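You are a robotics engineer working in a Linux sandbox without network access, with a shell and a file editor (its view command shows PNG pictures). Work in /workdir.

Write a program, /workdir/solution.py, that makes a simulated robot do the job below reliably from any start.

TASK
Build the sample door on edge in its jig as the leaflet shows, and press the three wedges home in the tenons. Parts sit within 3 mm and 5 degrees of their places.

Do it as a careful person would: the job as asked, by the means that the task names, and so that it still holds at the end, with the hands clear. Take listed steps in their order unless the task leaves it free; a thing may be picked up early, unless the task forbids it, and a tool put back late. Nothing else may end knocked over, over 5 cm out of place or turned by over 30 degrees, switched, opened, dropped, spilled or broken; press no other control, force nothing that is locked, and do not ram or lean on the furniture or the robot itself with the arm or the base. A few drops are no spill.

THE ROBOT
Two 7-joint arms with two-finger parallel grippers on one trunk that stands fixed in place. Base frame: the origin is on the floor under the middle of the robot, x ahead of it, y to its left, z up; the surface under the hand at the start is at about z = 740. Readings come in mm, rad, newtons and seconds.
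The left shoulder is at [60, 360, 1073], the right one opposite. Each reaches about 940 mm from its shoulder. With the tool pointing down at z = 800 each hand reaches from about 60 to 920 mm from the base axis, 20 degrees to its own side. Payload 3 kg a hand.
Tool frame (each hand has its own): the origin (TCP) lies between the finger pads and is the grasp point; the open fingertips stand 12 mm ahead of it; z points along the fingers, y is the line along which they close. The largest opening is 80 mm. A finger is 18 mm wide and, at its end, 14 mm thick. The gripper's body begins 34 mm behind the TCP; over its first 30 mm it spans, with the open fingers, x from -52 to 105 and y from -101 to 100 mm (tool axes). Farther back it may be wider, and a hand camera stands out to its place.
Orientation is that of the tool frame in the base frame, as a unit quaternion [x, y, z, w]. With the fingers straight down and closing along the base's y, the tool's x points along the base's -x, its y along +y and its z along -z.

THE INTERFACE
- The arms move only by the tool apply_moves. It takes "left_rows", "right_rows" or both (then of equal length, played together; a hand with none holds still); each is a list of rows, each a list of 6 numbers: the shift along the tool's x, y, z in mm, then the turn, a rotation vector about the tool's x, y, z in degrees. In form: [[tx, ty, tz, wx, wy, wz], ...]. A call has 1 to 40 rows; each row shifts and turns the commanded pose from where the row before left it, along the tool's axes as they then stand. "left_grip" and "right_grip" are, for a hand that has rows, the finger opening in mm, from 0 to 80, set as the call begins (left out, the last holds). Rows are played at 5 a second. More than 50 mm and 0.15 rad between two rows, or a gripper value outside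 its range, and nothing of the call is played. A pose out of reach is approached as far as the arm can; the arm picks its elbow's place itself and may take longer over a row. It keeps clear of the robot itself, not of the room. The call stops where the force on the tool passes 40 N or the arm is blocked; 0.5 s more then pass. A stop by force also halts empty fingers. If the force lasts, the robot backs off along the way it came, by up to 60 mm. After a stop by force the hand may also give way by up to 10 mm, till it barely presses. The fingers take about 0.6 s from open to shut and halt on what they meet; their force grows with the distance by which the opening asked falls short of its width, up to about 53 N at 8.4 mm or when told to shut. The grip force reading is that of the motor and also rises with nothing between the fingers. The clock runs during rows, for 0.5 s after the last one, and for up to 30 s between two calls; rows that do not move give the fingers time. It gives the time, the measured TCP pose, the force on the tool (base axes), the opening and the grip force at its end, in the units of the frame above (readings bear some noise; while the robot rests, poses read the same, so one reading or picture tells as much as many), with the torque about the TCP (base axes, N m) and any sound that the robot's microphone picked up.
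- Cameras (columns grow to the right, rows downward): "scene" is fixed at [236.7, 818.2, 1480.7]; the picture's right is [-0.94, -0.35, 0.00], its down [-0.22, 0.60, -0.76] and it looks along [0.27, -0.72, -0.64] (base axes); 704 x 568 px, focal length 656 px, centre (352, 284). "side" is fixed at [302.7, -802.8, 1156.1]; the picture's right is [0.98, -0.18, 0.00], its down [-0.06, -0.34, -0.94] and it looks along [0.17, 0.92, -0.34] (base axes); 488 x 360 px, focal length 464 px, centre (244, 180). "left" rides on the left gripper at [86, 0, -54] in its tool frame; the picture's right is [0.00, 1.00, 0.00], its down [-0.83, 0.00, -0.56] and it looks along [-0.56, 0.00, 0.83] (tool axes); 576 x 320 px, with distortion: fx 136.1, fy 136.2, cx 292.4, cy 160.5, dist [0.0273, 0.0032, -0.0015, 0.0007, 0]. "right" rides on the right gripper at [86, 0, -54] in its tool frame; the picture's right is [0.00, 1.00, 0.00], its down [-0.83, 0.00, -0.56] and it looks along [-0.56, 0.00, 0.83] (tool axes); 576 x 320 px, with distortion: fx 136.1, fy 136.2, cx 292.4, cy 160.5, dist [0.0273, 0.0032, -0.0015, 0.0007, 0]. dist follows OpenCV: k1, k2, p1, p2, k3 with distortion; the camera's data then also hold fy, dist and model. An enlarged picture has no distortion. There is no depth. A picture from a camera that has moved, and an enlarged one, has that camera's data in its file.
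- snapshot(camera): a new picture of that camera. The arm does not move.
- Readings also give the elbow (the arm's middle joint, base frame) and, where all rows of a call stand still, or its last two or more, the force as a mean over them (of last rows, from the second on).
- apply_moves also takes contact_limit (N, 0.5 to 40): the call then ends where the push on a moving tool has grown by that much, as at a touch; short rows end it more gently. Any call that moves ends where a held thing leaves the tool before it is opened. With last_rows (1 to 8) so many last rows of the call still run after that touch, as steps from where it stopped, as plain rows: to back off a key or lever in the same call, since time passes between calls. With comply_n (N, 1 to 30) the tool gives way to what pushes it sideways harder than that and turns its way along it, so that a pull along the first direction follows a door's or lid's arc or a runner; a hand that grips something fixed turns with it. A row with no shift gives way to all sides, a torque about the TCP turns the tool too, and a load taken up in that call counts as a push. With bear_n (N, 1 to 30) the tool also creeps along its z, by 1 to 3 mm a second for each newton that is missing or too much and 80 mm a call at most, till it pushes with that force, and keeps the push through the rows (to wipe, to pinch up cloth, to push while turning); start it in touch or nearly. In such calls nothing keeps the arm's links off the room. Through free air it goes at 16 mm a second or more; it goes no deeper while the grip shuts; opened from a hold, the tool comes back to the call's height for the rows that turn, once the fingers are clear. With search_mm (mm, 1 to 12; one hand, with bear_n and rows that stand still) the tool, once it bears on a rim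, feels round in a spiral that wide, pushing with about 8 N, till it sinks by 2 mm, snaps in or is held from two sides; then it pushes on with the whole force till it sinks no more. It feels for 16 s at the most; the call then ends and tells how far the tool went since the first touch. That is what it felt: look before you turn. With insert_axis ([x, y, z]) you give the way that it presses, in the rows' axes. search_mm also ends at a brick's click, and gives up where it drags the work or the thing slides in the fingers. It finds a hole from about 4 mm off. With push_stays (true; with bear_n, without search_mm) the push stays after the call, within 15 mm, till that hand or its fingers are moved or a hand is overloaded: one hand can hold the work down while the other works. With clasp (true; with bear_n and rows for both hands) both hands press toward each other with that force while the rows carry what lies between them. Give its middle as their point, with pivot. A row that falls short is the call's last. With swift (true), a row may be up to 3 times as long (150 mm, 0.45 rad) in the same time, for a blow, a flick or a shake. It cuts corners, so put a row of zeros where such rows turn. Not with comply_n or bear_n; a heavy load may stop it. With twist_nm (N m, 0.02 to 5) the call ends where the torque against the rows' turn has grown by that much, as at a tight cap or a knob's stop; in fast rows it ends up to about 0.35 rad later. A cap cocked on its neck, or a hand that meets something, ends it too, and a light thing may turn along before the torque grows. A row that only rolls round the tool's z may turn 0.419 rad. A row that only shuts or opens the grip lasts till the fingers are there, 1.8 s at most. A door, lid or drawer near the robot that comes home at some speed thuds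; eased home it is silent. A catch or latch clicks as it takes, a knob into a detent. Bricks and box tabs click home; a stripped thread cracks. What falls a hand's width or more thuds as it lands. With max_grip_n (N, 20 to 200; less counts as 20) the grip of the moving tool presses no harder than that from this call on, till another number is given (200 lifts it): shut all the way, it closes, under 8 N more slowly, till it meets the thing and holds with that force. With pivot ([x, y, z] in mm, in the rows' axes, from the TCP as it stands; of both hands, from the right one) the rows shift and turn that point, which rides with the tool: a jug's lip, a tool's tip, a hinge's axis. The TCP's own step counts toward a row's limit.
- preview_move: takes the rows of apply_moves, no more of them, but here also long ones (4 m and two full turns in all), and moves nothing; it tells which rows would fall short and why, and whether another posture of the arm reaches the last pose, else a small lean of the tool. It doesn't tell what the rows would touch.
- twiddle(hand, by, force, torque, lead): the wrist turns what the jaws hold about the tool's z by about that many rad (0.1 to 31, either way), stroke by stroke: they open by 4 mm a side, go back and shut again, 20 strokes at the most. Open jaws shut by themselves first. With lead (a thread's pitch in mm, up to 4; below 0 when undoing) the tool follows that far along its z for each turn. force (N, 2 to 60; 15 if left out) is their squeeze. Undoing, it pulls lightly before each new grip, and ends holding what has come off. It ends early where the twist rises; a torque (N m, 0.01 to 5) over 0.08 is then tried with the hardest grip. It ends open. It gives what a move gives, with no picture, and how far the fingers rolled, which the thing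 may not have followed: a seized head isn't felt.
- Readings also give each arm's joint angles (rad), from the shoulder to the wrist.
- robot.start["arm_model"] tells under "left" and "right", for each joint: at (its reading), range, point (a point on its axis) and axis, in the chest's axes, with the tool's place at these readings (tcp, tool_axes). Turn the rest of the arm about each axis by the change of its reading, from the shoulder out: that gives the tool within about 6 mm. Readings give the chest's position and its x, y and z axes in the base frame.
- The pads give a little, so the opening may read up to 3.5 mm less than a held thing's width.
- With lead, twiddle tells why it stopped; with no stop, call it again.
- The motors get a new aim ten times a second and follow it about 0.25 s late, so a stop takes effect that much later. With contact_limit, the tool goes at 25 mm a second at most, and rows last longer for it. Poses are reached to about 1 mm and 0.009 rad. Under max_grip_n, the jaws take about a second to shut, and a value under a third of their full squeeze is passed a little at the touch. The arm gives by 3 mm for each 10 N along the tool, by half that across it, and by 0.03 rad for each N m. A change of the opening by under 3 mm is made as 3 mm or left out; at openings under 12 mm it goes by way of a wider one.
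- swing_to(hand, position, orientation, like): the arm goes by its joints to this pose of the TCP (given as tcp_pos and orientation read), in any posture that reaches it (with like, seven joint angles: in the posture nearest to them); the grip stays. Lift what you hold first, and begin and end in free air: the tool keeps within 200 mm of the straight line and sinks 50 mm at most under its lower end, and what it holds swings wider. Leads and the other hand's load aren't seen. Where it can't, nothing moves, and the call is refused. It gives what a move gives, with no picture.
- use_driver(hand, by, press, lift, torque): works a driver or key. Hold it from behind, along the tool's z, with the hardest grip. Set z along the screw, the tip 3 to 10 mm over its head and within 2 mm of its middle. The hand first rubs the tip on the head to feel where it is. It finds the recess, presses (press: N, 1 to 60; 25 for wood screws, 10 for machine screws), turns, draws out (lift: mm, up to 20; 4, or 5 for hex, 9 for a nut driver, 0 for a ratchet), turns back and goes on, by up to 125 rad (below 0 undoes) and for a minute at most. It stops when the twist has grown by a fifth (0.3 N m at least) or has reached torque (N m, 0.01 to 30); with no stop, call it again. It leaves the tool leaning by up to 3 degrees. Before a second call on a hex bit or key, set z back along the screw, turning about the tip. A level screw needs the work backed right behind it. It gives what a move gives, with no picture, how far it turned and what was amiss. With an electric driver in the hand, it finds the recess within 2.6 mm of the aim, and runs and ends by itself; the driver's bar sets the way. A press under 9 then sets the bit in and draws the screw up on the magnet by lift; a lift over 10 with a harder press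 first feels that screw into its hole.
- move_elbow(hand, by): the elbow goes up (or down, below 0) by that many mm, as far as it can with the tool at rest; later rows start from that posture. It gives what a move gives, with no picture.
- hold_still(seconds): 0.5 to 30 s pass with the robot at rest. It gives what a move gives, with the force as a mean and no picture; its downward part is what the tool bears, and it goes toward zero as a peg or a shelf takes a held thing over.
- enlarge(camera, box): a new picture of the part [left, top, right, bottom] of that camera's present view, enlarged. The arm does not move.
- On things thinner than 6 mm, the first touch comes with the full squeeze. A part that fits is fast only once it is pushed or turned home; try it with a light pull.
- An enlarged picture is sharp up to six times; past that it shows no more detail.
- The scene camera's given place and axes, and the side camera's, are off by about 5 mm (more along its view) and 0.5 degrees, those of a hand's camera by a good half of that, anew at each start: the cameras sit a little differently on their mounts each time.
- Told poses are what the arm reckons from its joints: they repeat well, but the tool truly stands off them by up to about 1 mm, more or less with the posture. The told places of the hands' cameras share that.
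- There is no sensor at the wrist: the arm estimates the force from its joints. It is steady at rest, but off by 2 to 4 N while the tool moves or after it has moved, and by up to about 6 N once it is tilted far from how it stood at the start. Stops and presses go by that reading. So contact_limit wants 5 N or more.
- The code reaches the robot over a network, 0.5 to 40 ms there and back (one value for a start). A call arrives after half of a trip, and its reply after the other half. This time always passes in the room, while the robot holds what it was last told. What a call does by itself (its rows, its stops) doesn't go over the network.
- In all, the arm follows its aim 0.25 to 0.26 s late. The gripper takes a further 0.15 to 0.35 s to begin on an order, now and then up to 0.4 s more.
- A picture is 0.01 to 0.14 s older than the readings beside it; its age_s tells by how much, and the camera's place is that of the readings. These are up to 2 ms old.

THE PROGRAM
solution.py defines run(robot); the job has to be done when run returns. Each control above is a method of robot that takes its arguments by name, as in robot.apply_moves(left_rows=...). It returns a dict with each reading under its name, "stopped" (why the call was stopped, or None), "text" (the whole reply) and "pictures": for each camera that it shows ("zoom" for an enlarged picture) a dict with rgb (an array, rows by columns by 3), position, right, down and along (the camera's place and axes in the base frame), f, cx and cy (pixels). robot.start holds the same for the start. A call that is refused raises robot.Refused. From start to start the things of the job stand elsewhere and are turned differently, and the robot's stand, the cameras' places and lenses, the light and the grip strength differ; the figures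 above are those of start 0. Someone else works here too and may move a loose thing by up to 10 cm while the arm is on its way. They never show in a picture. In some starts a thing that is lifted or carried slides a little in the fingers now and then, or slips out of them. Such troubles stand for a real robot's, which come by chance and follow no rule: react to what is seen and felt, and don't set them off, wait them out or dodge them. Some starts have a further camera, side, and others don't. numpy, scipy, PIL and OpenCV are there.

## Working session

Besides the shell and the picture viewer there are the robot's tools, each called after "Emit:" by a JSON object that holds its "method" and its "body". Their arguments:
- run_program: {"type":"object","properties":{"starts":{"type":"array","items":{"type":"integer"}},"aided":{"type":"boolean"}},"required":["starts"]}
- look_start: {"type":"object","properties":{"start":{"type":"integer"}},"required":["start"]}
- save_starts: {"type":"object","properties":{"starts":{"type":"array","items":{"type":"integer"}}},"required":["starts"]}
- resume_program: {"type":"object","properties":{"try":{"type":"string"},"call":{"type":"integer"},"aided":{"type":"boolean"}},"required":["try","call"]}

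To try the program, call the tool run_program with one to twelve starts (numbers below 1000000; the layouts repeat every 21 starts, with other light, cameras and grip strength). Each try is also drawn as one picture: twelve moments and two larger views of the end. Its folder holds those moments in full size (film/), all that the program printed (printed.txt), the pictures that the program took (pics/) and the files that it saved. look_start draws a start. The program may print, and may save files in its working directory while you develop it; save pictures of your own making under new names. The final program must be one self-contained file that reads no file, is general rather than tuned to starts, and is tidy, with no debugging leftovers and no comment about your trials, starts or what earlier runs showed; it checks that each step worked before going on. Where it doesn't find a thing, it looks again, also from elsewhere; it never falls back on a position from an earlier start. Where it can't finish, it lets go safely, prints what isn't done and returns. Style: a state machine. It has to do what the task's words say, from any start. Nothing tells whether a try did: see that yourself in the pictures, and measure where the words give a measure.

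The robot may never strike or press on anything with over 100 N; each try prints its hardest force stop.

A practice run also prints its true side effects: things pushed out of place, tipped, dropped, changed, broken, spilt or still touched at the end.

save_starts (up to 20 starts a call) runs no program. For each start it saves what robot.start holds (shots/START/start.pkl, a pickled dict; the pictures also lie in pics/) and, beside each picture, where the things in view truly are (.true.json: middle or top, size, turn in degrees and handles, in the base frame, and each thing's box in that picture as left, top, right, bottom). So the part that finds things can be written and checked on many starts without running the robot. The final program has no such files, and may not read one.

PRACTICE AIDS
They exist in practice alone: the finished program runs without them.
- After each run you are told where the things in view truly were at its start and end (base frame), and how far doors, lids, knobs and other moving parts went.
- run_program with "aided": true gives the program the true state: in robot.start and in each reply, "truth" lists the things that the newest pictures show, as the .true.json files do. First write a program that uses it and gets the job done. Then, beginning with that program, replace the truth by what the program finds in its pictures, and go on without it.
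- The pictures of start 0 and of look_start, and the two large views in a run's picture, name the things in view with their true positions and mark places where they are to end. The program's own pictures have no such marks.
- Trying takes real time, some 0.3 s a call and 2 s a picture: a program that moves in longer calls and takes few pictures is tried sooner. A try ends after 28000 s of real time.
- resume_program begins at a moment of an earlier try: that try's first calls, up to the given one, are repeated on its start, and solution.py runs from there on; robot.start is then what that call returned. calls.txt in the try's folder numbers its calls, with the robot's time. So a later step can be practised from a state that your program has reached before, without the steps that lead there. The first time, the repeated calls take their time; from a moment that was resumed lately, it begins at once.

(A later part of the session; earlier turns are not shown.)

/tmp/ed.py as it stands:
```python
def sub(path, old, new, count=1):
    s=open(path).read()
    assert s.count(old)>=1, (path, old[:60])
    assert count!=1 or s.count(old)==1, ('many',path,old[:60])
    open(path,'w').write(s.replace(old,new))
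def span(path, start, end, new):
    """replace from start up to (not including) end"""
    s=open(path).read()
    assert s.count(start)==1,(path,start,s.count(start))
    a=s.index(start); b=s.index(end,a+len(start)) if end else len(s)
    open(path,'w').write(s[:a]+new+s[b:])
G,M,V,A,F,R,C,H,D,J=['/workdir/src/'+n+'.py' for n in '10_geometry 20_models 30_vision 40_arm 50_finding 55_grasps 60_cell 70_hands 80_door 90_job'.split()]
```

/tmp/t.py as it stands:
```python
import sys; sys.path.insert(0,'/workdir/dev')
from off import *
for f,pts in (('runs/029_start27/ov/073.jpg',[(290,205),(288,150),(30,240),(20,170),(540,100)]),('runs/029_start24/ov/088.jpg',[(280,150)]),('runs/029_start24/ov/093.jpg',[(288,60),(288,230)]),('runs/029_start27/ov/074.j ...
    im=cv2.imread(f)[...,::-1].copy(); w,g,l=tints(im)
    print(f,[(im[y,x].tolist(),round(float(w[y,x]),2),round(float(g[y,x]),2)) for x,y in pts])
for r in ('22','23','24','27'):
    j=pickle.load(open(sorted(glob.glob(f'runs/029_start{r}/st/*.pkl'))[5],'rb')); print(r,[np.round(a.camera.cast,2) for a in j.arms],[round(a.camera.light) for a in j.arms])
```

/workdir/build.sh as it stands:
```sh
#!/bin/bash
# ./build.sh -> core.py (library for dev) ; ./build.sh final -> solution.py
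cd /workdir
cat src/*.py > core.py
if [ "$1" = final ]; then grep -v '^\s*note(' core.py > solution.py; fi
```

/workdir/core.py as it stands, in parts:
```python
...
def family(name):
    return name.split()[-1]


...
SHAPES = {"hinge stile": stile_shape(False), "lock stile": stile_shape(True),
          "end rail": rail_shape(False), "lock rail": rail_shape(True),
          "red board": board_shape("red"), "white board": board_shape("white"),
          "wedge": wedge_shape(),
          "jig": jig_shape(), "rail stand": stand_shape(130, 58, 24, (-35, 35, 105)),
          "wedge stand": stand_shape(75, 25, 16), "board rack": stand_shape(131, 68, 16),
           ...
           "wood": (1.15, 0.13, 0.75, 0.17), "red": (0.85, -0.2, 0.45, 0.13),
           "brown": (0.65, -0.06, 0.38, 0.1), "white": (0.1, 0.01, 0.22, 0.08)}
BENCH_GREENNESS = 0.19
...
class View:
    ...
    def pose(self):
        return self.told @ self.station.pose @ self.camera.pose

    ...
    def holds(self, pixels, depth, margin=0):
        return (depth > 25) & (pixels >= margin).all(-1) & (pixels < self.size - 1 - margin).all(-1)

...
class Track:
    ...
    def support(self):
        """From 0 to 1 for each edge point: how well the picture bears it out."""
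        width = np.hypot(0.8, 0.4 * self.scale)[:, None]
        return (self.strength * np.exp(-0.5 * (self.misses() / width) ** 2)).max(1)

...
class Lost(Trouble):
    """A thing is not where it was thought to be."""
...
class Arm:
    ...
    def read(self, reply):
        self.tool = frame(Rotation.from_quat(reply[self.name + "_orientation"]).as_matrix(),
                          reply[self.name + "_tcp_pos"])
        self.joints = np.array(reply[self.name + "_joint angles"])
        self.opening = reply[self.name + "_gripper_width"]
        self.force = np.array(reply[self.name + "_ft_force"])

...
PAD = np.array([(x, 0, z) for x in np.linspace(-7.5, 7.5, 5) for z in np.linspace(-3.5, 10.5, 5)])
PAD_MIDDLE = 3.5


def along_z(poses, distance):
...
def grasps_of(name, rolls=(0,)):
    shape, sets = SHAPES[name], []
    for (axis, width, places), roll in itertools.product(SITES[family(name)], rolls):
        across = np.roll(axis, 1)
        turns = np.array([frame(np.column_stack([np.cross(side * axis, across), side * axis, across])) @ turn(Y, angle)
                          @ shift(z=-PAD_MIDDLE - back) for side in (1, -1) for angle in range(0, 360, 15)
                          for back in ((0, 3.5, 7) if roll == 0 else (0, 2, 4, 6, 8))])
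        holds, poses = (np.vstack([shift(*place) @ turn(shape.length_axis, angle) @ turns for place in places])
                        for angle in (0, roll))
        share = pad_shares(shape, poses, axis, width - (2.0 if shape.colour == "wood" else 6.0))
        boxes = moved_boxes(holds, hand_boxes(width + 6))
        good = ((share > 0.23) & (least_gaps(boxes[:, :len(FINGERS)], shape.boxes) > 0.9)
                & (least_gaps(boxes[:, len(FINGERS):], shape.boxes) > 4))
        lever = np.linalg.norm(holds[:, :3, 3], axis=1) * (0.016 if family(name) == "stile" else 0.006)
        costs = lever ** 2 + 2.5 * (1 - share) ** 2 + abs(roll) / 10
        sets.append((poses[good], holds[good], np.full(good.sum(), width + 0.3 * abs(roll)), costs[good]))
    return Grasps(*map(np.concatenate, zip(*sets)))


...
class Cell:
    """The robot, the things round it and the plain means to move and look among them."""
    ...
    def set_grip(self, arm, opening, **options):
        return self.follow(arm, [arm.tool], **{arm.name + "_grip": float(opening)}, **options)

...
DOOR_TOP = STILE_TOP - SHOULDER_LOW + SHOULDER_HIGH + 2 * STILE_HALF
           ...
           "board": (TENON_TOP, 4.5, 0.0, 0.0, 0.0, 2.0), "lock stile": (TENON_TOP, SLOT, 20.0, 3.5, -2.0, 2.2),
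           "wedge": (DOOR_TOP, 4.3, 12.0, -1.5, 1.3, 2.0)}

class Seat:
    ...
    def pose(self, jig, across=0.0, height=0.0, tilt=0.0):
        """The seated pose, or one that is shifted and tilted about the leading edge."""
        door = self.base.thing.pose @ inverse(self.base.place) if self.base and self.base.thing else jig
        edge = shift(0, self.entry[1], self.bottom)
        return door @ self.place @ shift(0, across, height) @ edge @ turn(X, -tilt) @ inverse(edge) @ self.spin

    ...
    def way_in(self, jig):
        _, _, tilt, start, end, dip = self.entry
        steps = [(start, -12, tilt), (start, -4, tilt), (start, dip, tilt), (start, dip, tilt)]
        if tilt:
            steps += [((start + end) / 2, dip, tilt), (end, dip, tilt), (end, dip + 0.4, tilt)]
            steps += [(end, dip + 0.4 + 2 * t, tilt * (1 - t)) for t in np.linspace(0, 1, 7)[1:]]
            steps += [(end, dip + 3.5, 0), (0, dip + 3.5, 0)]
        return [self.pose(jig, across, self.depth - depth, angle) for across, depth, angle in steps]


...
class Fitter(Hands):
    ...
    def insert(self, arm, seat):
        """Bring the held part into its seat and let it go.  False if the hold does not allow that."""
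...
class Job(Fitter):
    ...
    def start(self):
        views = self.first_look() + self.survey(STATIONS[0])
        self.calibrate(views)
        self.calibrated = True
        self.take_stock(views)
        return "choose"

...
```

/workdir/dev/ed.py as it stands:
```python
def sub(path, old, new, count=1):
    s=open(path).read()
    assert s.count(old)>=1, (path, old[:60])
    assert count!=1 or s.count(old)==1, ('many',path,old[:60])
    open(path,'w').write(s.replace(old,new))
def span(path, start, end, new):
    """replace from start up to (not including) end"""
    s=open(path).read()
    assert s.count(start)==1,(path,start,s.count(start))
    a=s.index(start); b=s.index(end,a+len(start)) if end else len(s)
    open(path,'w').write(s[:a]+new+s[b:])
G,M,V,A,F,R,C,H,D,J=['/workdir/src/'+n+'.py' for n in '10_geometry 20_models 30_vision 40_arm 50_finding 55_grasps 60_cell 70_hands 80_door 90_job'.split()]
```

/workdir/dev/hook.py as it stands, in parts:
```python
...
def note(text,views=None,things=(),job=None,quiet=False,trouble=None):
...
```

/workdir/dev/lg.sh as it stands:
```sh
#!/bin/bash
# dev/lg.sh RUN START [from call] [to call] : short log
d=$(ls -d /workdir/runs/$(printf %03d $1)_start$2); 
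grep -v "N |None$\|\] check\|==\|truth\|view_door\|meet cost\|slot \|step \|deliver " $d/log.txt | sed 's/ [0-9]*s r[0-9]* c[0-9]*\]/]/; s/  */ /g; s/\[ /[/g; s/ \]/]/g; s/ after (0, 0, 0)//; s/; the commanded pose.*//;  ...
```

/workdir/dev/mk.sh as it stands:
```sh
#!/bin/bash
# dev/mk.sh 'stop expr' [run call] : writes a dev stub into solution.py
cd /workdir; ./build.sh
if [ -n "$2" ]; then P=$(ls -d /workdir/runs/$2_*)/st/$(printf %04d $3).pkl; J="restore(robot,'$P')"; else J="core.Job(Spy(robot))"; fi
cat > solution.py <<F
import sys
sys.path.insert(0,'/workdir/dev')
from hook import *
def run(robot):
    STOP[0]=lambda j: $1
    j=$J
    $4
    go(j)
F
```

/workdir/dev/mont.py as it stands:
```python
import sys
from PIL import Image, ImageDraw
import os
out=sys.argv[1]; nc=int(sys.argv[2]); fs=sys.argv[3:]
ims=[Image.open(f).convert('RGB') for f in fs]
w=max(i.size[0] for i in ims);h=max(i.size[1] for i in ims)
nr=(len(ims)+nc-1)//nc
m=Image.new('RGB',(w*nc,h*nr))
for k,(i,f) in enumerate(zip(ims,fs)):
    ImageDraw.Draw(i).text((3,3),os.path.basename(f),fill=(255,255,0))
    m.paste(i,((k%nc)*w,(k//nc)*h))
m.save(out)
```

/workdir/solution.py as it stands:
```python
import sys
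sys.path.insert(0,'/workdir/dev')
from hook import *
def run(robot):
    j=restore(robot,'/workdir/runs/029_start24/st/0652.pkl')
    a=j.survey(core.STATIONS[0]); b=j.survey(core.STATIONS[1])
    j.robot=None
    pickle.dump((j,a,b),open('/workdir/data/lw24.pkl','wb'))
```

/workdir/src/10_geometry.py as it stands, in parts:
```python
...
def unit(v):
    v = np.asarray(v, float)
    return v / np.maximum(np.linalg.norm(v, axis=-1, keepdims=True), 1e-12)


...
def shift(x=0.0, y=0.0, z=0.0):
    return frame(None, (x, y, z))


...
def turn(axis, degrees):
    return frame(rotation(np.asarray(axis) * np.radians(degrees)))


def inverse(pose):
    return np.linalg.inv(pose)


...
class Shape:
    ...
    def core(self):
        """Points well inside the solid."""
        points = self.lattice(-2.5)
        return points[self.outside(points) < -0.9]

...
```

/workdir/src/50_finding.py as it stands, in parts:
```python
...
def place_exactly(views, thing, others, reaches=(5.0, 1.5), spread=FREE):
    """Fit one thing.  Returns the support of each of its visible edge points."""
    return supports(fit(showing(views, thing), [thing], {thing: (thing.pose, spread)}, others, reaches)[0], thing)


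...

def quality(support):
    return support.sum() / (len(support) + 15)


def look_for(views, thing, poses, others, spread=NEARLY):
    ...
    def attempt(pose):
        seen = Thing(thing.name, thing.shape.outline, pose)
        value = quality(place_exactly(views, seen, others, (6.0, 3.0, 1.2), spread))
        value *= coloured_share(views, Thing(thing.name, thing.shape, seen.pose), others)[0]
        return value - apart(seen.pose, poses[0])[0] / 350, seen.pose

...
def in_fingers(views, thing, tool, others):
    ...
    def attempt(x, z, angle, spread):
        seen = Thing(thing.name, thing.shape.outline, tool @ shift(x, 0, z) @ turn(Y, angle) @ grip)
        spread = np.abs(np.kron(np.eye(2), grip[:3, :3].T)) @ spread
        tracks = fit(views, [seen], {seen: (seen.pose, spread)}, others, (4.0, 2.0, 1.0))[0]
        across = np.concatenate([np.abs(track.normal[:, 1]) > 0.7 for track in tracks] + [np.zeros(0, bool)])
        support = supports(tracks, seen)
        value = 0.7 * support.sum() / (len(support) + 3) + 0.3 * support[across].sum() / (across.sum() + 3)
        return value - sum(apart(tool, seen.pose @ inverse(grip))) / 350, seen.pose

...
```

```bash
cd /workdir && cat > /tmp/e.py <<'F'
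import sys; sys.path.insert(0,'/workdir/dev')
from ed import *
sub(V,'"brown": (0.65, -0.06, 0.38, 0.1)','"brown": (0.58, -0.04, 0.38, 0.11)')
sub(F,'''def quality(support):
    return support.sum() / (len(support) + 15)
''','''def quality(support, doubt=15):
    """The mean support, less where there are few points to tell by."""
    return support.sum() / (len(support) + doubt)
''')
sub(F,'value = quality(place_exactly(views, seen, others, (6.0, 3.0, 1.2), spread))','value = quality(place_exactly(views, seen, others, (6.0, 3.0, 1.2), spread), 6)')
sub(F,'value = 0.7 * support.sum() / (len(support) + 3) + 0.3 * support[across].sum() / (across.sum() + 3)','value = 0.7 * quality(support, 3) + 0.3 * quality(support[across], 3)')
sub(R,'''PAD_MIDDLE = 3.5
''','''PAD_MIDDLE = 3.5
SIGHT = unit((-86, 0, 54 + PAD_MIDDLE))     # from the hand's camera to the pads
''')
sub(R,'''        costs = lever ** 2 + 2.5 * (1 - share) ** 2 + abs(roll) / 10
''','''        costs = lever ** 2 + 2.5 * (1 - share) ** 2 + abs(roll) / 10
        if name == "wedge":     # seen end on, it shows too little to tell how it is held
            costs += 200 * np.maximum(np.abs(holds[:, 2, :3] @ SIGHT) - 0.8, 0) ** 2
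''')
sub(D,'"wedge": (DOOR_TOP, 4.3, 12.0, -1.5, 1.3, 2.0)','"wedge": (DOOR_TOP, 4.3, 15.0, -0.6, 1.6, 1.6)')
sub(D,'''        return [self.pose(jig, across, self.depth - depth, angle) for across, depth, angle in steps]
''','''        poses = [self.pose(jig, across, self.depth - depth, angle) for across, depth, angle in steps]
        return self.end_first(poses) if self.name == "hinge stile" else poses

    def end_first(self, poses):
        """The way in with one end dipping first and sliding against its wall, for a pocket that has no lead-in."""
        end = shift(SHAPES[self.name].high[0], 0, self.bottom)
        stages = [(0, -2.5, 1.3), (1, -2.5, 1.3), (2, -2.5, 1.3), (2, -2.5, 1.3), (2, 1.6, 1.3), (2, 1.6, 1.3), (2, 1.6, 0.6)]
        stages += [(k, 1.6 if k < 4 else 0.5, 0) for k in range(2, len(poses))]
        return [poses[k] @ shift(along) @ end @ turn(Y, pitch) @ inverse(end) for k, along, pitch in stages]
''')
F
python3 /tmp/e.py && ./build.sh && cat dev/fake.py | head -120 && OMP_NUM_THREADS=1 python3 /tmp/t.py >/dev/null 2>&1; grep -n "slip\|left the\|TROUBLE" runs/023_start5/log.txt | cut -c1-260
```

```text
# kinematic fake: python dev/fake.py [-v] [-d prob] [-s seed] N...
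import sys,time,pickle,traceback,getopt
sys.path.insert(0,'/workdir'); sys.dont_write_bytecode=True
import numpy as np, core
from core import *
np.set_printoptions(precision=1,suppress=True,linewidth=200)
opts,args=getopt.getopt(sys.argv[1:],'vd:s:m:'); opts=dict(opts)
VERB='-v' in opts; DROP=float(opts.get('-d',0)); SEED=int(opts.get('-s',0)); MOVE=float(opts.get('-m',0))
LOG=[]
def note(t,quiet=False,trouble=None,job=None,**k):
    if trouble is not None and not isinstance(trouble,Trouble): t+=traceback.format_exc()
    if job is not None: job.trace.append(job.state)
    if not quiet: LOG.append(t)
    if VERB and not quiet and not t.startswith(('check','seen','grip','confirm','line_up','  ','==','view','meet','pass_on')): print(t)
core.note=note; core.print=lambda *a: None
core.look_for=lambda views,thing,poses,*a,**k:(0.8 if poses[0][2,3]<(thing.pose[2,3]+2) else 0.1,poses[0])
core.in_fingers=lambda views,thing,*a:(0.8,thing.pose)
core.coloured_share=lambda *a:(1.0,50)
core.fit=lambda *a,**k:None; core.station_priors=lambda v:{}
core.groove_darkness=lambda views,rail,side: 0.6 if rail.truth=='lock rail' or side==rail.groove else 0
class Robot:
    class Refused(Exception): pass
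    def __init__(s,start): s.start=start; s.calls=0; s.width=None; s.t=0
    def reply(s,stopped=None):
        r={'stopped':stopped,'heard':'snap'}
        for a in s.job.arms:
            t,q,o=s.st[a.name]; n=a.name
            r.update({n+'_orientation':Rotation.from_matrix(t[:3,:3]).as_quat(),n+'_tcp_pos':t[:3,3],n+'_joint angles':q,n+'_gripper_width':o,n+'_ft_force':np.zeros(3)})
        return r
    def move_elbow(s,hand,by):
        a=next(a for a in s.job.arms if a.name==hand); s.st[hand][1]=a.postures(a.tool)[0][0]; return s.reply()
    def apply_moves(s,**k):
        s.calls+=1; stopped=None
        for a in s.job.arms:
            rows=k.get(a.name+'_rows')
            if not rows: continue
            assert len(rows)<=40
            t,q,o=s.st[a.name]
            for r in rows:
                if np.linalg.norm(r[:3])>50 or np.linalg.norm(r[3:])>8.59: raise s.Refused('row too long')
                t=t@from_twist(np.r_[r[:3],np.radians(r[3:])]); qq,ok=a.solve(t,q,8); q=qq[0]
            qq,ok=a.solve(t,q,12)
            if not ok[0]: t=a.forward(qq)[0][0]
            g=k.get(a.name+'_grip')
            if g is not None: o=g if g>0 or s.width is None else s.width
            s.st[a.name]=[t,qq[0],o]; s.t+=len(rows)/5+.5
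            if k.get('contact_limit')==5: stopped='touch'
        return s.reply(stopped)
class Fake(Job):
    def shoot(s,*a,**k): return [None]
    def arm_error(s,*a): return np.eye(4)
    def start(s): return 'choose'
    def search(s): s.survey(STATIONS[0]); return 'choose'
    def close_on(s,arm,thing,tool,way,grasp):
        s.robot.width=min(w for _,w,_ in SITES[family(thing.name)] if abs(w-grasp.widths)<6); super().close_on(arm,thing,tool,way,grasp); s.robot.width=None
    def identify(s,h):
        super().identify(h); h.held.groove=1
    def scatter(s,thing,at,spread):
        for i in range(500):
            face=FLAT[s.rng.integers(2 if family(thing.name) in('board','wedge') else 4)][0] if family(thing.name)!='stile' else turn(X,90*s.rng.integers(4))
            face=raised(face,-moved(face,thing.shape.corners)[:,2].min())
            p=shift(*(at[:2]+s.rng.uniform(-1,1,2)*(spread+i/5)),s.bench[2,3])@turn(Z,s.rng.uniform(0,360))@face
            ob=s.room([thing])
            if box_gaps(thing.boxes(raised(p,2)),ob).min()>0 and s.on_bench(p[:3,3],15): break
        thing.pose=p; thing.sure=family(thing.name)!='rail'; note(f'SCATTER {thing.name} at {moved(inverse(s.bench),p[:3,3])}'); s.drops+=1
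    def deliver(s):
        if s.rng.random()<DROP:
            th,s.arm.held=s.arm.held,None; s.scatter(th,th.pose[:3,3]+s.rng.random()*(s.bench[:3,3]-th.pose[:3,3]),40); raise Lost('slipped')
        return super().deliver()
    def set_down(s,arm,tool):
        th=arm.held; super().set_down(arm,tool); th.pose=raised(th.pose,3)
        if np.abs(th.pose[2,:3]).max()<.995: s.scatter(th,th.pose[:3,3],10)
for n in map(int,args):
    c=pickle.load(open(f'/workdir/data/d{n}.pkl','rb'))['cell']
    r=Robot(pickle.load(open(f'/workdir/shots/{n}/start.pkl','rb'))); j=Fake(r); r.job=j; r.st={a.name:[a.rest,a.rest_joints[0],80] for a in j.arms}; j.take(r.reply())
    j.bench=c.bench; j.things=[Thing(t.name,SHAPES[t.name],t.pose) for t in c.things]; j.trace=[]; j.rng=np.random.default_rng(n+100*SEED); j.drops=0; j.calibrated=True
    j.things+=[Thing(('white' if i in(2,3) else 'red')+' board',SHAPES['red board'],j.thing('board rack').pose@p) for i,p in enumerate(RACK_SLOTS)]+[Thing('wedge',SHAPES['wedge'],j.thing('wedge stand').pose@p) for p in WEDGE_SLOTS]
    rails=[t for t in j.things if family(t.name)=='rail']
    for i,t in enumerate(j.rng.permutation(rails)): t.truth='end rail' if i else 'lock rail'; t.groove=j.rng.choice([-1,1])
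    for t in j.things[5:]: t.loose=True
    if MOVE:
        for t in j.rng.permutation(j.things[5:10])[:int(MOVE)]: j.scatter(t,t.pose[:3,3],70)
    LOG.clear(); t0=time.time(); j.run(); j.robot=None; j.__class__=Job; pickle.dump(j,open(f"/tmp/fake{n}.pkl","wb"))
    undone=[s.name for s in j.seats if not s.settled]
    print(n,'OK' if not undone else f'FAIL {undone[0]}',f'calls {r.calls} cpu {time.time()-t0:.0f} drops {j.drops}',{k:j.trace.count(k) for k in('slide','put_aside','search','recover')},'passes',sum(l.startswith('pass_on') for l in LOG),'worst',max([0]+[float(l.split("cost ")[1].split()[0]) for l in LOG if l.startswith("fetch")]),sorted(set(l[8:] for l in LOG if l.startswith('TROUBLE'))),flush=True)
30:[64 81s r105 c27]    > apply_moves stopped in row 2 (right hand): the held thing left the tool; the commanded pose is now the measured one |None
31:[64 81s r105 c27] TROUBLE the end rail has left the fingers
61:[115 152s r179 c46] TROUBLE the end rail is not where it was
226:[383 592s r702 c120] TROUBLE the white board is not where it was
250:[421 635s r750 c128] TROUBLE the white board is not where it was
```

```bash
cd /workdir && ./build.sh final && python3 -c "import ast;ast.parse(open('solution.py').read())" && grep -c "" solution.py && (OMP_NUM_THREADS=1 python3 dev/fake.py 1 12 > /tmp/r1.txt & OMP_NUM_THREADS=1 python3 dev/fake.py 3 19 > /tmp/r2.txt; wait; cat /tmp/r1.txt /tmp/r2.txt)
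```

```text
2411
1 OK calls 250 cpu 61 drops 1 {'slide': 0, 'put_aside': 2, 'search': 0, 'recover': 0} passes 3 worst 1.0 []
12 OK calls 228 cpu 56 drops 0 {'slide': 0, 'put_aside': 0, 'search': 0, 'recover': 0} passes 3 worst 1.4 []
3 OK calls 247 cpu 56 drops 0 {'slide': 1, 'put_aside': 1, 'search': 0, 'recover': 0} passes 3 worst 2.9 []
19 OK calls 259 cpu 64 drops 0 {'slide': 1, 'put_aside': 2, 'search': 0, 'recover': 0} passes 3 worst 2.1 []
```

Emit:
{"method": "run_program", "body": {"starts": [33]}}

```text
start 33: the program ran to its end; ended at 771 s after 501 calls; force stops 0; side effects: none; picture: runs/031_start33/film.png
truly, at the start (base frame, mm): hinge stile middle [527.0, -24.0, 758.0], turned -90.0 degrees; lock stile middle [447.0, -102.0, 758.0], turned 91.0 degrees; end rail middle [894.0, 233.0, 751.0], turned -155.0 degrees; lock rail middle [463.0, 204.0, 751.0], turned 81.0 degrees; end rail middle [762.0, 425.0, 751.0], turned -61.0 degrees; red door board middle [501.0, -280.0, 767.0], turned -90.0 degrees; red door board middle [633.0, -280.0, 767.0], turned -90.0 degrees; white door board middle [589.0, -280.0, 767.0], turned -90.0 degrees; white door board middle [721.0, -280.0, 767.0], turned -90.0 degrees; red door board middle [545.0, -280.0, 767.0], turned -90.0 degrees; red door board middle [677.0, -280.0, 767.0], turned -90.0 degrees; tenon wedge middle [568.0, 425.0, 763.0], turned -90.0 degrees; tenon wedge middle [616.0, 425.0, 763.0], turned -90.0 degrees; tenon wedge middle [664.0, 425.0, 763.0], turned -90.0 degrees; leaflet middle [882.0, -34.0, 873.0], turned -92.0 degrees
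truly, at the end (base frame, mm): hinge stile middle [656.0, 20.0, 766.0], turned -90.0 degrees; lock stile middle [657.0, 20.0, 922.0], turned 90.0 degrees; end rail middle [656.0, 152.0, 853.0], turned -90.0 degrees; lock rail middle [656.0, 20.0, 853.0], turned -90.0 degrees; end rail middle [657.0, -112.0, 853.0], turned 90.0 degrees; red door board middle [657.0, 87.0, 887.0], turned -90.0 degrees; red door board middle [656.0, 86.0, 800.0], turned -90.0 degrees; white door board middle [656.0, 86.0, 843.0], turned -90.0 degrees; white door board middle [656.0, -45.0, 843.0], turned -90.0 degrees; red door board middle [656.0, -45.0, 887.0], turned -90.0 degrees; red door board middle [656.0, -46.0, 800.0], turned -90.0 degrees; tenon wedge middle [657.0, -112.0, 943.0], turned 90.0 degrees; tenon wedge middle [656.0, 20.0, 943.0], turned 90.0 degrees; tenon wedge middle [656.0, 152.0, 943.0], turned 91.0 degrees
Trouble in state fetch: the lock rail is not where it was
The door is built and wedged.
```

```bash
cd /workdir && cat >> dev/hook.py <<'F'
def inject(plan,seed=0):
    """dev only: drop one part of each listed family somewhere on a carry"""
    rng=np.random.default_rng(seed+int(abs(SPY[0].start['left_tcp_pos'][0])*10)); plan=[[f,int(rng.integers({'board':5,'wedge':3,'rail':5,'stile':2}[f]))] for f in plan]
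    follow,travel=core.Cell.follow,core.Cell.try_travel; armed=[False]
    def try_travel(s,arm,tool):
        if arm.held:
            for p in plan:
                if p[0]==core.family(arm.held.name):
                    p[1]-=1; armed[0]|=p[1]==-1
        return travel(s,arm,tool)
    def f(s,arm,poses,**o):
        if armed[0] and arm.held and len(poses)>3:
            armed[0]=False; k=max(1,int(rng.random()**1.5*len(poses))); follow(s,arm,poses[:k]); th,arm.held=arm.held,None
            note(f'INJECT drop {th.name} at {th.pose[:3,3]}'); s.set_grip(arm,min(80,arm.opening+14)); s.set_grip(arm,0)
            raise core.Lost(f'the {th.name} has left the fingers')
        return follow(s,arm,poses,**o)
    core.Cell.follow,core.Cell.try_travel=f,try_travel
F
dev/mk.sh False "" "" "inject(['board','wedge'])"; cat solution.py
```

```text
import sys
sys.path.insert(0,'/workdir/dev')
from hook import *
def run(robot):
    STOP[0]=lambda j: False
    j=core.Job(Spy(robot))
    inject(['board','wedge'])
    go(j)
```

Emit:
{"method": "run_program", "body": {"starts": [28,30,31]}}

```text
start 28: the program ran to its end; ended at 955 s after 611 calls; force stops 0; side effects: none; picture: runs/032_start28/film.png
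truly, at the start (base frame, mm): hinge stile middle [519.0, -35.0, 758.0], turned 92.0 degrees; lock stile middle [385.0, -16.0, 758.0], turned -94.0 degrees; end rail middle [459.0, 26.0, 751.0], turned 173.0 degrees; lock rail middle [388.0, 200.0, 751.0], turned 92.0 degrees; end rail middle [797.0, 273.0, 751.0], turned 67.0 degrees; red door board middle [451.0, -280.0, 767.0], turned -90.0 degrees; red door board middle [583.0, -280.0, 767.0], turned -90.0 degrees; white door board middle [539.0, -280.0, 767.0], turned -90.0 degrees; white door board middle [671.0, -280.0, 767.0], turned -90.0 degrees; red door board middle [495.0, -280.0, 767.0], turned -90.0 degrees; red door board middle [627.0, -280.0, 767.0], turned -90.0 degrees; tenon wedge middle [518.0, 425.0, 763.0], turned -90.0 degrees; tenon wedge middle [566.0, 425.0, 763.0], turned -90.0 degrees; tenon wedge middle [614.0, 425.0, 763.0], turned -90.0 degrees; leaflet middle [840.0, 20.0, 873.0], turned -90.0 degrees; mitred side middle [571.0, -533.0, 751.0], turned 0.0 degrees
truly, at the end (base frame, mm): hinge stile middle [606.0, 19.0, 766.0], turned 90.0 degrees; lock stile middle [606.0, 19.0, 922.0], turned -90.0 degrees; end rail middle [606.0, 151.0, 853.0], turned -90.0 degrees; lock rail middle [606.0, 19.0, 853.0], turned 90.0 degrees; end rail middle [606.0, -113.0, 853.0], turned 90.0 degrees; red door board middle [606.0, 85.0, 887.0], turned -90.0 degrees; red door board middle [606.0, 86.0, 800.0], turned -90.0 degrees; white door board middle [606.0, 85.0, 843.0], turned -90.0 degrees; white door board middle [606.0, -47.0, 843.0], turned -90.0 degrees; red door board middle [606.0, -47.0, 887.0], turned 90.0 degrees; red door board middle [606.0, -47.0, 800.0], turned -90.0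 degrees; tenon wedge middle [606.0, -113.0, 943.0], turned -90.0 degrees; tenon wedge middle [606.0, 19.0, 943.0], turned -90.0 degrees; tenon wedge middle [606.0, 151.0, 943.0], turned -90.0 degrees
Trouble in state fit_in: the red board has left the fingers
Trouble in state fit_in: the wedge has left the fingers
The door is built and wedged.

start 30: the program ran to its end; ended at 1425 s after 1033 calls; force stops 1, the hardest at 46 N; side effects: none; picture: runs/032_start30/film.png
truly, at the start (base frame, mm): hinge stile middle [424.0, -96.0, 758.0], turned 86.0 degrees; lock stile middle [298.0, -84.0, 758.0], turned 88.0 degrees; end rail middle [294.0, 141.0, 751.0], turned -128.0 degrees; lock rail middle [381.0, 433.0, 751.0], turned 156.0 degrees; end rail middle [574.0, 229.0, 775.0], turned 127.0 degrees; red door board middle [351.0, -330.0, 767.0], turned -90.0 degrees; red door board middle [483.0, -330.0, 767.0], turned -90.0 degrees; white door board middle [439.0, -330.0, 767.0], turned -90.0 degrees; white door board middle [571.0, -330.0, 767.0], turned -90.0 degrees; red door board middle [395.0, -330.0, 767.0], turned -90.0 degrees; red door board middle [527.0, -330.0, 767.0], turned -90.0 degrees; tenon wedge middle [418.0, 375.0, 763.0], turned -90.0 degrees; tenon wedge middle [466.0, 375.0, 763.0], turned -90.0 degrees; tenon wedge middle [514.0, 375.0, 763.0], turned -90.0 degrees; leaflet middle [740.0, -30.0, 873.0], turned -90.0 degrees; mitred side middle [471.0, -583.0, 751.0], turned 0.0 degrees
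truly, at the end (base frame, mm): hinge stile middle [506.0, -30.0, 766.0], turned 90.0 degrees; lock stile middle [298.0, -84.0, 758.0], turned 88.0 degrees; end rail middle [506.0, -162.0, 853.0], turned 90.0 degrees; lock rail middle [506.0, -30.0, 853.0], turned -90.0 degrees; end rail middle [506.0, 102.0, 853.0], turned -91.0 degrees; red door board middle [351.0, -330.0, 767.0], turned -90.0 degrees; red door board middle [506.0, -96.0, 800.0], turned -90.0 degrees; white door board middle [506.0, 36.0, 843.0], turned -90.0 degrees; white door board middle [386.0, -6.0, 744.0], turned 95.0 degrees; red door board middle [395.0, -330.0, 767.0], turned -90.0 degrees; red door board middle [506.0, 36.0, 800.0], turned -90.0 degrees; tenon wedge middle [418.0, 375.0, 763.0], turned -90.0 degrees; tenon wedge middle [466.0, 375.0, 763.0], turned -90.0 degrees; tenon wedge middle [514.0, 375.0, 763.0], turned -90.0 degrees; leaflet middle [740.0, -30.0, 873.0], turned -90.0 degrees
Trouble in state choose: no lock rail is found
Trouble in state fit_in: the white board has left the fingers
Trouble in state fetch: the white board has left the fingers
Trouble in state fetch: the white board is not where it was
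Trouble in state fetch: the white board is not where it was
Trouble in state choose: no white board is found
Trouble in state choose: no white board is found
Trouble in state fetch: the fingers did not get the white board
Trouble in state search: the right hand does not get to its next place
Trouble in state search: the right hand does not get to its next place
Trouble in state search: the right hand does not get to its next place
Trouble in state search: the right hand does not get to its next place
Trouble in state search: the right hand does not get to its next place
Trouble in state search: the right hand does not get to its next place
Trouble in state search: the right hand does not get to its next place
Trouble in state search: the right hand does not get to its next place
Trouble in state search: the right hand does not get to its next place
Trouble at the end: the right hand does not get to its next place
Not done: white board, red board, red board, lock stile, wedge, wedge, wedge

start 31: the program ran to its end; ended at 2039 s after 1587 calls; force stops 0; side effects: none; picture: runs/032_start31/film.png
truly, at the start (base frame, mm): hinge stile middle [428.0, -104.0, 758.0], turned -93.0 degrees; lock stile middle [347.0, -110.0, 758.0], turned -94.0 degrees; end rail middle [358.0, 339.0, 751.0], turned 148.0 degrees; lock rail middle [699.0, 279.0, 751.0], turned -97.0 degrees; end rail middle [577.0, 36.0, 751.0], turned 176.0 degrees; red door board middle [351.0, -380.0, 767.0], turned -90.0 degrees; red door board middle [483.0, -380.0, 767.0], turned -90.0 degrees; white door board middle [439.0, -380.0, 767.0], turned -90.0 degrees; white door board middle [571.0, -380.0, 767.0], turned -90.0 degrees; red door board middle [395.0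, -380.0, 767.0], turned -90.0 degrees; red door board middle [527.0, -380.0, 767.0], turned -90.0 degrees; tenon wedge middle [418.0, 325.0, 763.0], turned -90.0 degrees; tenon wedge middle [466.0, 325.0, 763.0], turned -90.0 degrees; tenon wedge middle [514.0, 325.0, 763.0], turned -90.0 degrees; leaflet middle [715.0, -30.0, 873.0], turned -84.0 degrees; mitred side middle [471.0, -633.0, 751.0], turned 0.0 degrees
truly, at the end (base frame, mm): hinge stile middle [506.0, -80.0, 766.0], turned -90.0 degrees; lock stile middle [507.0, -81.0, 922.0], turned -90.0 degrees; end rail middle [506.0, -213.0, 853.0], turned 90.0 degrees; lock rail middle [507.0, -81.0, 853.0], turned -90.0 degrees; end rail middle [507.0, 52.0, 853.0], turned -90.0 degrees; red door board middle [506.0, -15.0, 800.0], turned 90.0 degrees; red door board middle [507.0, -15.0, 887.0], turned 90.0 degrees; white door board middle [506.0, -14.0, 843.0], turned -90.0 degrees; white door board middle [506.0, -147.0, 843.0], turned 90.0 degrees; red door board middle [507.0, -147.0, 887.0], turned -90.0 degrees; red door board middle [506.0, -146.0, 800.0], turned -90.0 degrees; tenon wedge middle [551.0, -98.0, 751.0], turned -175.0 degrees; tenon wedge middle [507.0, -81.0, 943.0], turned -90.0 degrees; tenon wedge middle [507.0, 52.0, 943.0], turned -90.0 degrees
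Trouble in state fit_in: the red board has left the fingers
Trouble in state fetch: the red board is not where it was
Trouble in state fetch: the red board is not where it was
Trouble in state fetch: the red board is not where it was
Trouble in state fetch: the red board is not where it was
Trouble in state fetch: the red board is not where it was
Trouble in state fetch: the red board is not where it was
Trouble in state fit_in: the wedge has left the fingers
Trouble in state make_room: the wedge cannot be grasped
Trouble in state make_room: the wedge cannot be grasped
Trouble in state make_room: the wedge cannot be grasped
Trouble in state make_room: the wedge cannot be grasped
Trouble in state make_room: the wedge cannot be grasped
Trouble in state make_room: the wedge cannot be grasped
Trouble in state make_room: the wedge cannot be grasped
Trouble in state make_room: the wedge cannot be grasped
Trouble in state fetch: the wedge is not where it was
Trouble in state make_room: the wedge cannot be grasped
Trouble in state make_room: the wedge cannot be grasped
Trouble in state make_room: the wedge cannot be grasped
Not done: wedge
```

```bash
cd /workdir; dev/lg.sh 32 30 | grep -v "seen \|line_up\|entered\|lowered\|as much as\|leaflet\|pass_on" | awk '/INJECT/{p=1} p||/TROUBLE|found|missing/' | cut -c1-200 | head -90
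```

```text
[45] found hinge stile 0.74 [423.47 -96.44 758.15] [0. -0. 1.]
[45] found lock stile 0.72 [297.11 -84.16 758.19] [0. -0. 1.]
[45] found end rail 0.68 [293.65 141.43 751.83] [-0.01 1. 0.]
[45] found end rail 0.71 [574.61 228.85 775.49] [-0.01 -1. -0.]
[45] found lock rail 0.64 [381.03 434.36 751.45] [-0. -1. 0.01]
[45] missing []
[196] TROUBLE no lock rail is found
[229] found lock stile 0.68 [296.98 -84.04 758.3] [-0. -0. 1.]
[229] found lock rail 0.69 [365.52 59.99 751.63] [0.01 -1. -0.]
[229] missing []
[337] INJECT drop white board at [576.13 -317.68 911.56]
[338] > apply_moves heard: thud |thud
[339] TROUBLE the white board has left the fingers
[376] found lock stile 0.66 [296.87 -84.1 758.07] [0. -0. 1.]
[376] found white board 0.44 [557.68 -309.74 760.84] [-0.01 -1. -0.01]
[376] missing []
[376] fetch white board at [437.97 -330.79 766.75] left cost 0.4 grasp [16. 0. 23.5] z [-0.01 -0. -1.] width 9.0 opening 35.0
[381] confirm white board q 0.73 moved [2.6 0.7] #049
[384] > apply_moves stopped in row 2 (left hand): the held thing left the tool
[384] TROUBLE the white board has left the fingers
[417] found lock stile 0.67 [296.94 -84.07 758.06] [0. -0. 1.]
[417] found white board 0.13 [840.28 374.5 776.96] [0.22 -0.33 -0.92]
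[417] missing ['white board']
[453] found lock stile 0.54 [297.23 -84.04 758.5] [0. -0. 1.]
[453] missing []
[453] fetch white board at [570.77 -331.21 765.86] right cost 0.0 grasp [-16. 0. 16.5] z [0. 0. -1.] width 9.0 opening 35.0
[456] confirm white board q 0.20 moved [2.1 0.7] #050
[456] TROUBLE the white board is not where it was
[491] found lock stile 0.66 [296.83 -84.03 758.23] [0. -0. 1.]
[491] found white board 0.16 [808.14 463.53 756.83] [-0.01 -0.44 -0.9]
[491] missing ['white board']
[527] found lock stile 0.49 [297.11 -84.06 758.61] [0. -0. 1.]
[527] missing []
[527] fetch white board at [571.41 -331.16 766.37] right cost 0.0 grasp [-16. 0. 16.5] z [-0.02 -0. -1.] width 9.0 opening 35.0
[530] confirm white board q 0.20 moved [2.2 0.4] #051
[530] TROUBLE the white board is not where it was
[564] found lock stile 0.67 [296.85 -84.07 757.98] [-0. 0. 1.]
[564] found white board 0.08 [867.08 466.89 748.68] [0.12 -0.57 0.82]
[564] missing ['white board']
[601] found lock stile 0.52 [297.06 -84.11 758.5] [-0. 0. 1.]
[601] found white board 0.50 [557.34 -309.82 761.46] [-0.01 -1. -0.01]
[601] missing []
[601] fetch white board at [438.36 -330.3 767.24] left cost 0.1 grasp [16. 0. 20.] z [-0.01 -0. -1.] width 9.0 opening 35.0
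[608] confirm white board q 0.66 moved [3.9 1.5] #052
[614] grip white board q 0.68 opening 8.1 change [-0.26 -0.74 -5.35 -0.46 5.29 0.15] #053
[619] grip white board q 0.72 opening 8.1 change [0.01 -0.01 -0.03 0.01 0.03 0.02] #054
[628] fetch white board at [557.34 -309.82 761.46] right cost 1.2 grasp [-40. -10.5 0.] z [0.01 -0.01 -1.] width 43.4 opening 69.4
[633] confirm white board q 0.74 moved [1.2 1.1] #057
[638] grip white board q 0.71 opening 42.2 change [0.83 -0.14 0.07 0.04 0.07 -0.21] #058
[645] grip white board q 0.59 opening 42.2 change [8.74 -0.42 1.33 -0.13 1.22 -0.63] #060
[652] grip white board q 0.56 opening 42.2 change [-10.05 0.22 -0.36 -0.01 2.73 0.79] #062
[657] grip white board q 0.62 opening 42.2 change [-0. 0.02 0.03 -0.01 0. 0.02] #064
[662] grip white board q 0.62 opening 42.2 change [0.02 -0. 0.01 -0.01 -0.01 0.] #066
[667] grip white board q 0.62 opening 42.2 change [0.02 -0. -0. -0. 0. -0.] #068
[710] found lock stile 0.68 [296.95 -84.1 758.2] [-0. 0. 1.]
[710] found white board 0.10 [864.35 439.11 754.06] [-0.01 0.16 -0.99]
[710] missing ['white board']
[746] found lock stile 0.55 [297.17 -84.05 758.66] [-0. 0. 1.]
[746] found white board 0.10 [879.86 360.54 753.26] [-0. 0.06 -1.]
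[746] missing ['white board']
[746] TROUBLE no white board is found
[781] found lock stile 0.67 [296.86 -84.1 758.08] [0. -0. 1.]
[781] found white board 0.58 [338.14 121.13 745.44] [0. -1. -0.]
[781] missing []
[781] fetch white board at [338.14 121.13 745.44] right cost 1.3 grasp [40. -10.5 0.] z [-0. -0. -1.] width 43.4 opening 69.4
[784] confirm white board q 0.67 moved [2.4 0.7] #069
[789] grip white board q 0.62 opening 42.2 change [0.11 -0.17 0.23 0.02 0.3 -0.16] #070
[795] grip white board q 0.64 opening 42.2 change [0.72 -0.02 0.06 0.04 -0.11 -0.01] #072
[800] grip white board q 0.64 opening 42.2 change [0.05 0.01 -0.01 0.04 -0. 0.] #074
[805] grip white board q 0.66 opening 42.2 change [-0.06 -0.02 0.09 0.01 -0.04 0.] #076
[810] grip white board q 0.66 opening 42.2 change [-0.03 0. 0.02 0.01 -0.01 0.01] #078
[815] grip white board q 0.66 opening 42.2 change [-0.04 0. -0. 0. 0.01 0.] #080
[856] found lock stile 0.67 [296.88 -84.1 758.19] [-0. 0. 1.]
[856] found white board 0.08 [866.01 444.19 752.84] [0.1 0.43 -0.9]
[856] missing ['white board']
[892] found lock stile 0.55 [297.13 -84.1 758.45] [-0. 0. 1.]
[892] found white board 0.12 [866.14 344.63 755.97] [0.1 -0.55 0.83]
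[892] missing ['white board']
[892] TROUBLE no white board is found
[928] found lock stile 0.66 [296.86 -84.13 758.07] [-0. 0. 1.]
[928] found white board 0.57 [364.93 90.15 746.63] [-0.01 -1. 0.08]
[928] missing []
[928] fetch white board at [364.93 90.15 746.63] right cost 2.4 grasp [-40. -10.5 0.] z [0.06 0.05 -1.] width 43.4 opening 57.4
[931] confirm white board q 0.78 moved [2.9 5.1] #081
[933] > apply_moves  stopped in row 1 (right hand): the force on the tool passed its limit at 46 N (the readings are from after the stop)
[935] TROUBLE the fingers did not get the white board
[968] found lock stile 0.64 [296.89 -84.09 758.11] [-0. 0. 1.]
[968] found white board 0.58 [354.35 82.66 746.81] [-0.01 -1. 0.08]
[968] missing []
[968] fetch white board at [354.35 82.66 746.81] left cost 2.7 grasp [40. -9.45 0.99] z [-0.03 -0. -1.] width 45.199999999999996 opening 71.19999999999999
```

```bash
cd /workdir && grep -v "check \|== \|meet cost\|truth" runs/032_start30/log.txt | sed 's/ [0-9]*s r[0-9]* c[0-9]*\]/]/; s/  */ /g' | awk '{n=substr($1,2)+0; if((n>=150&&n<=196)||(n>=638&&n<=680)||n>=968)print}' | cut -c1-190 | grep -v "seen \|slot " | uniq | head -75; python3 dev/mont.py /tmp/a.png 2 runs/032_start30/ov/{050,058,060,081}.jpg
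```

```text
[154] grip end rail q 0.80 opening 8.9 change [-0.28 -0.7 0.21 -0.17 0.14 0.02] #ov/020
[154] deliver end rail left options [0. inf 4.2]
[162] grip end rail q 0.81 opening 8.9 change [-0.04 -0.02 0.03 0.13 0.07 0.06] #ov/021
[162] line_up end rail -132.0 left error [ 0.17 0.42 -0.46 0.17 -0.03 0.03] #ov/022
[163] entered 0 None at [-0.2 0.77 -0.69 0. -0.06 0.14] force [-2.9 2.5 0.3]
[164] lowered drop 0.0 at [-0.49 1.1 -1.51 0. 0.06 -0.14] force [-2.4 5.3 11.9]
[171] view_door #ov/023
[171] step lock rail hindering []
[171] fetch lock rail at [381.03 434.36 751.45] left cost 1.8 grasp [ 0. -7. 38.] z [-0. 0.01 -1. ] width 36.0 opening 62.0
[176] confirm lock rail q 0.87 moved [2.3 0.3] #ov/024
[182] grip lock rail q 0.82 opening 35.1 change [ 0.02 -0.59 -0.11 -0.01 0.07 0.66] #ov/025
[187] groove side 1 q 0.66 n 31 dark [0.89 0.93 1.01] #ov/026
[190] groove side -1 q 0.38 n 31 dark [-0.19 -0.01 0.75] #ov/027
[194] > apply_moves stopped in row 4 (left hand): the force on the tool changed by as much as was asked; the commanded pose now lies on the row's line, as far along as the tool got |None
[196] TROUBLE no lock rail is found
[638] grip white board q 0.71 opening 42.2 change [ 0.83 -0.14 0.07 0.04 0.07 -0.21] #ov/058
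[638] deliver white board right options [inf 2.5 4.5]
[644] pass_on q 0.25 moved [6. 0.6] #ov/059
[645] grip white board q 0.59 opening 42.2 change [ 8.74 -0.42 1.33 -0.13 1.22 -0.63] #ov/060
[645] deliver white board right options [inf 2.6 4.5]
[651] pass_on q 0.14 moved [6.8 0.8] #ov/061
[652] grip white board q 0.56 opening 42.2 change [-10.05 0.22 -0.36 -0.01 2.73 0.79] #ov/062
[652] deliver white board right options [inf 2.5 4.5]
[656] pass_on q 0.08 moved [4.7 0.2] #ov/063
[657] grip white board q 0.62 opening 42.2 change [-0. 0.02 0.03 -0.01 0. 0.02] #ov/064
[657] deliver white board right options [inf 2.5 4.5]
[661] pass_on q 0.08 moved [2.6 0.4] #ov/065
[662] grip white board q 0.62 opening 42.2 change [ 0.02 -0. 0.01 -0.01 -0.01 0. ] #ov/066
[662] deliver white board right options [inf 2.5 4.5]
[666] pass_on q 0.06 moved [2.7 0.3] #ov/067
[667] grip white board q 0.62 opening 42.2 change [ 0.02 -0. -0. -0. 0. -0. ] #ov/068
[672] > apply_moves stopped in row 4 (right hand): the force on the tool changed by as much as was asked; the commanded pose now lies on the row's line, as far along as the tool got |None
[968] leaflet 0.89 moved [5.8 0.6]
[968] found lock stile 0.64 [296.89 -84.09 758.11] [-0. 0. 1.]
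[968] found white board 0.58 [354.35 82.66 746.81] [-0.01 -1. 0.08]
[968] missing []
[968] step white board hindering []
[968] fetch white board at [354.35 82.66 746.81] left cost 2.7 grasp [40. -9.45 0.99] z [-0.03 -0. -1. ] width 45.199999999999996 opening 71.19999999999999
[969] > apply_moves stops so far: 1, the hardest at 46 N |None
[970] > apply_moves stops so far: 1, the hardest at 46 N |None
[971] > apply_moves stops so far: 1, the hardest at 46 N |None
[972] > apply_moves stops so far: 1, the hardest at 46 N |None
[973] > apply_moves stops so far: 1, the hardest at 46 N |None
[974] confirm white board q 0.80 moved [1.7 4.8] #ov/082
[974] step white board hindering []
[974] fetch white board at [355.67 83.64 747.12] right cost 1.4 grasp [-42.72 -10.14 0. ] z [ 0.14 -0.2 -0.97] width 43.4 opening 69.4
[975] > apply_moves stops so far: 1, the hardest at 46 N |None
[976] > apply_moves stops so far: 1, the hardest at 46 N |None
[977] > apply_moves stops so far: 1, the hardest at 46 N |None
[978] > apply_moves stops so far: 1, the hardest at 46 N |None
[979] > apply_moves stops so far: 1, the hardest at 46 N |None
[980] > move_elbow stops so far: 1, the hardest at 46 N |None
[981] > apply_moves stops so far: 1, the hardest at 46 N |None
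[982] confirm white board q 0.71 moved [1. 0.4] #ov/083
[983] > apply_moves stops so far: 1, the hardest at 46 N |None
[984] > apply_moves stops so far: 1, the hardest at 46 N |None
[985] > apply_moves stops so far: 1, the hardest at 46 N |None
[986] > apply_moves stops so far: 1, the hardest at 46 N |None
[988] grip white board q 0.73 opening 42.2 change [ 0.09 -0.06 0.44 -0.02 -0.21 0.29] #ov/084
[988] deliver white board right options [inf 2.5 4.5]
[989] > apply_moves stops so far: 1, the hardest at 46 N |None
[990] > apply_moves stops so far: 1, the hardest at 46 N |None
[991] > apply_moves stops so far: 1, the hardest at 46 N |None
[992] > apply_moves stops so far: 1, the hardest at 46 N |None
[993] > apply_moves stops so far: 1, the hardest at 46 N |None
[994] pass_on q 0.19 moved [10.9 0.9] #ov/085
[996] grip white board q 0.66 opening 42.2 change [ 3.78 -0.94 -2.23 0.12 -0.08 0.06] #ov/086
[996] deliver white board right options [inf 2.5 4.5]
[997] > apply_moves stops so far: 1, the hardest at 46 N |None
[998] > apply_moves stops so far: 1, the hardest at 46 N |None
[999] > apply_moves stops so far: 1, the hardest at 46 N |None
[1000] pass_on q 0.24 moved [2. 0.6] #ov/087
[1002] grip white board q 0.59 opening 42.2 change [-3.69 0.86 2.17 0.02 -0.05 -0.01] #ov/088
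[1002] deliver white board right options [inf 2.5 4.5]
[1003] > apply_moves stops so far: 1, the hardest at 46 N |None
```

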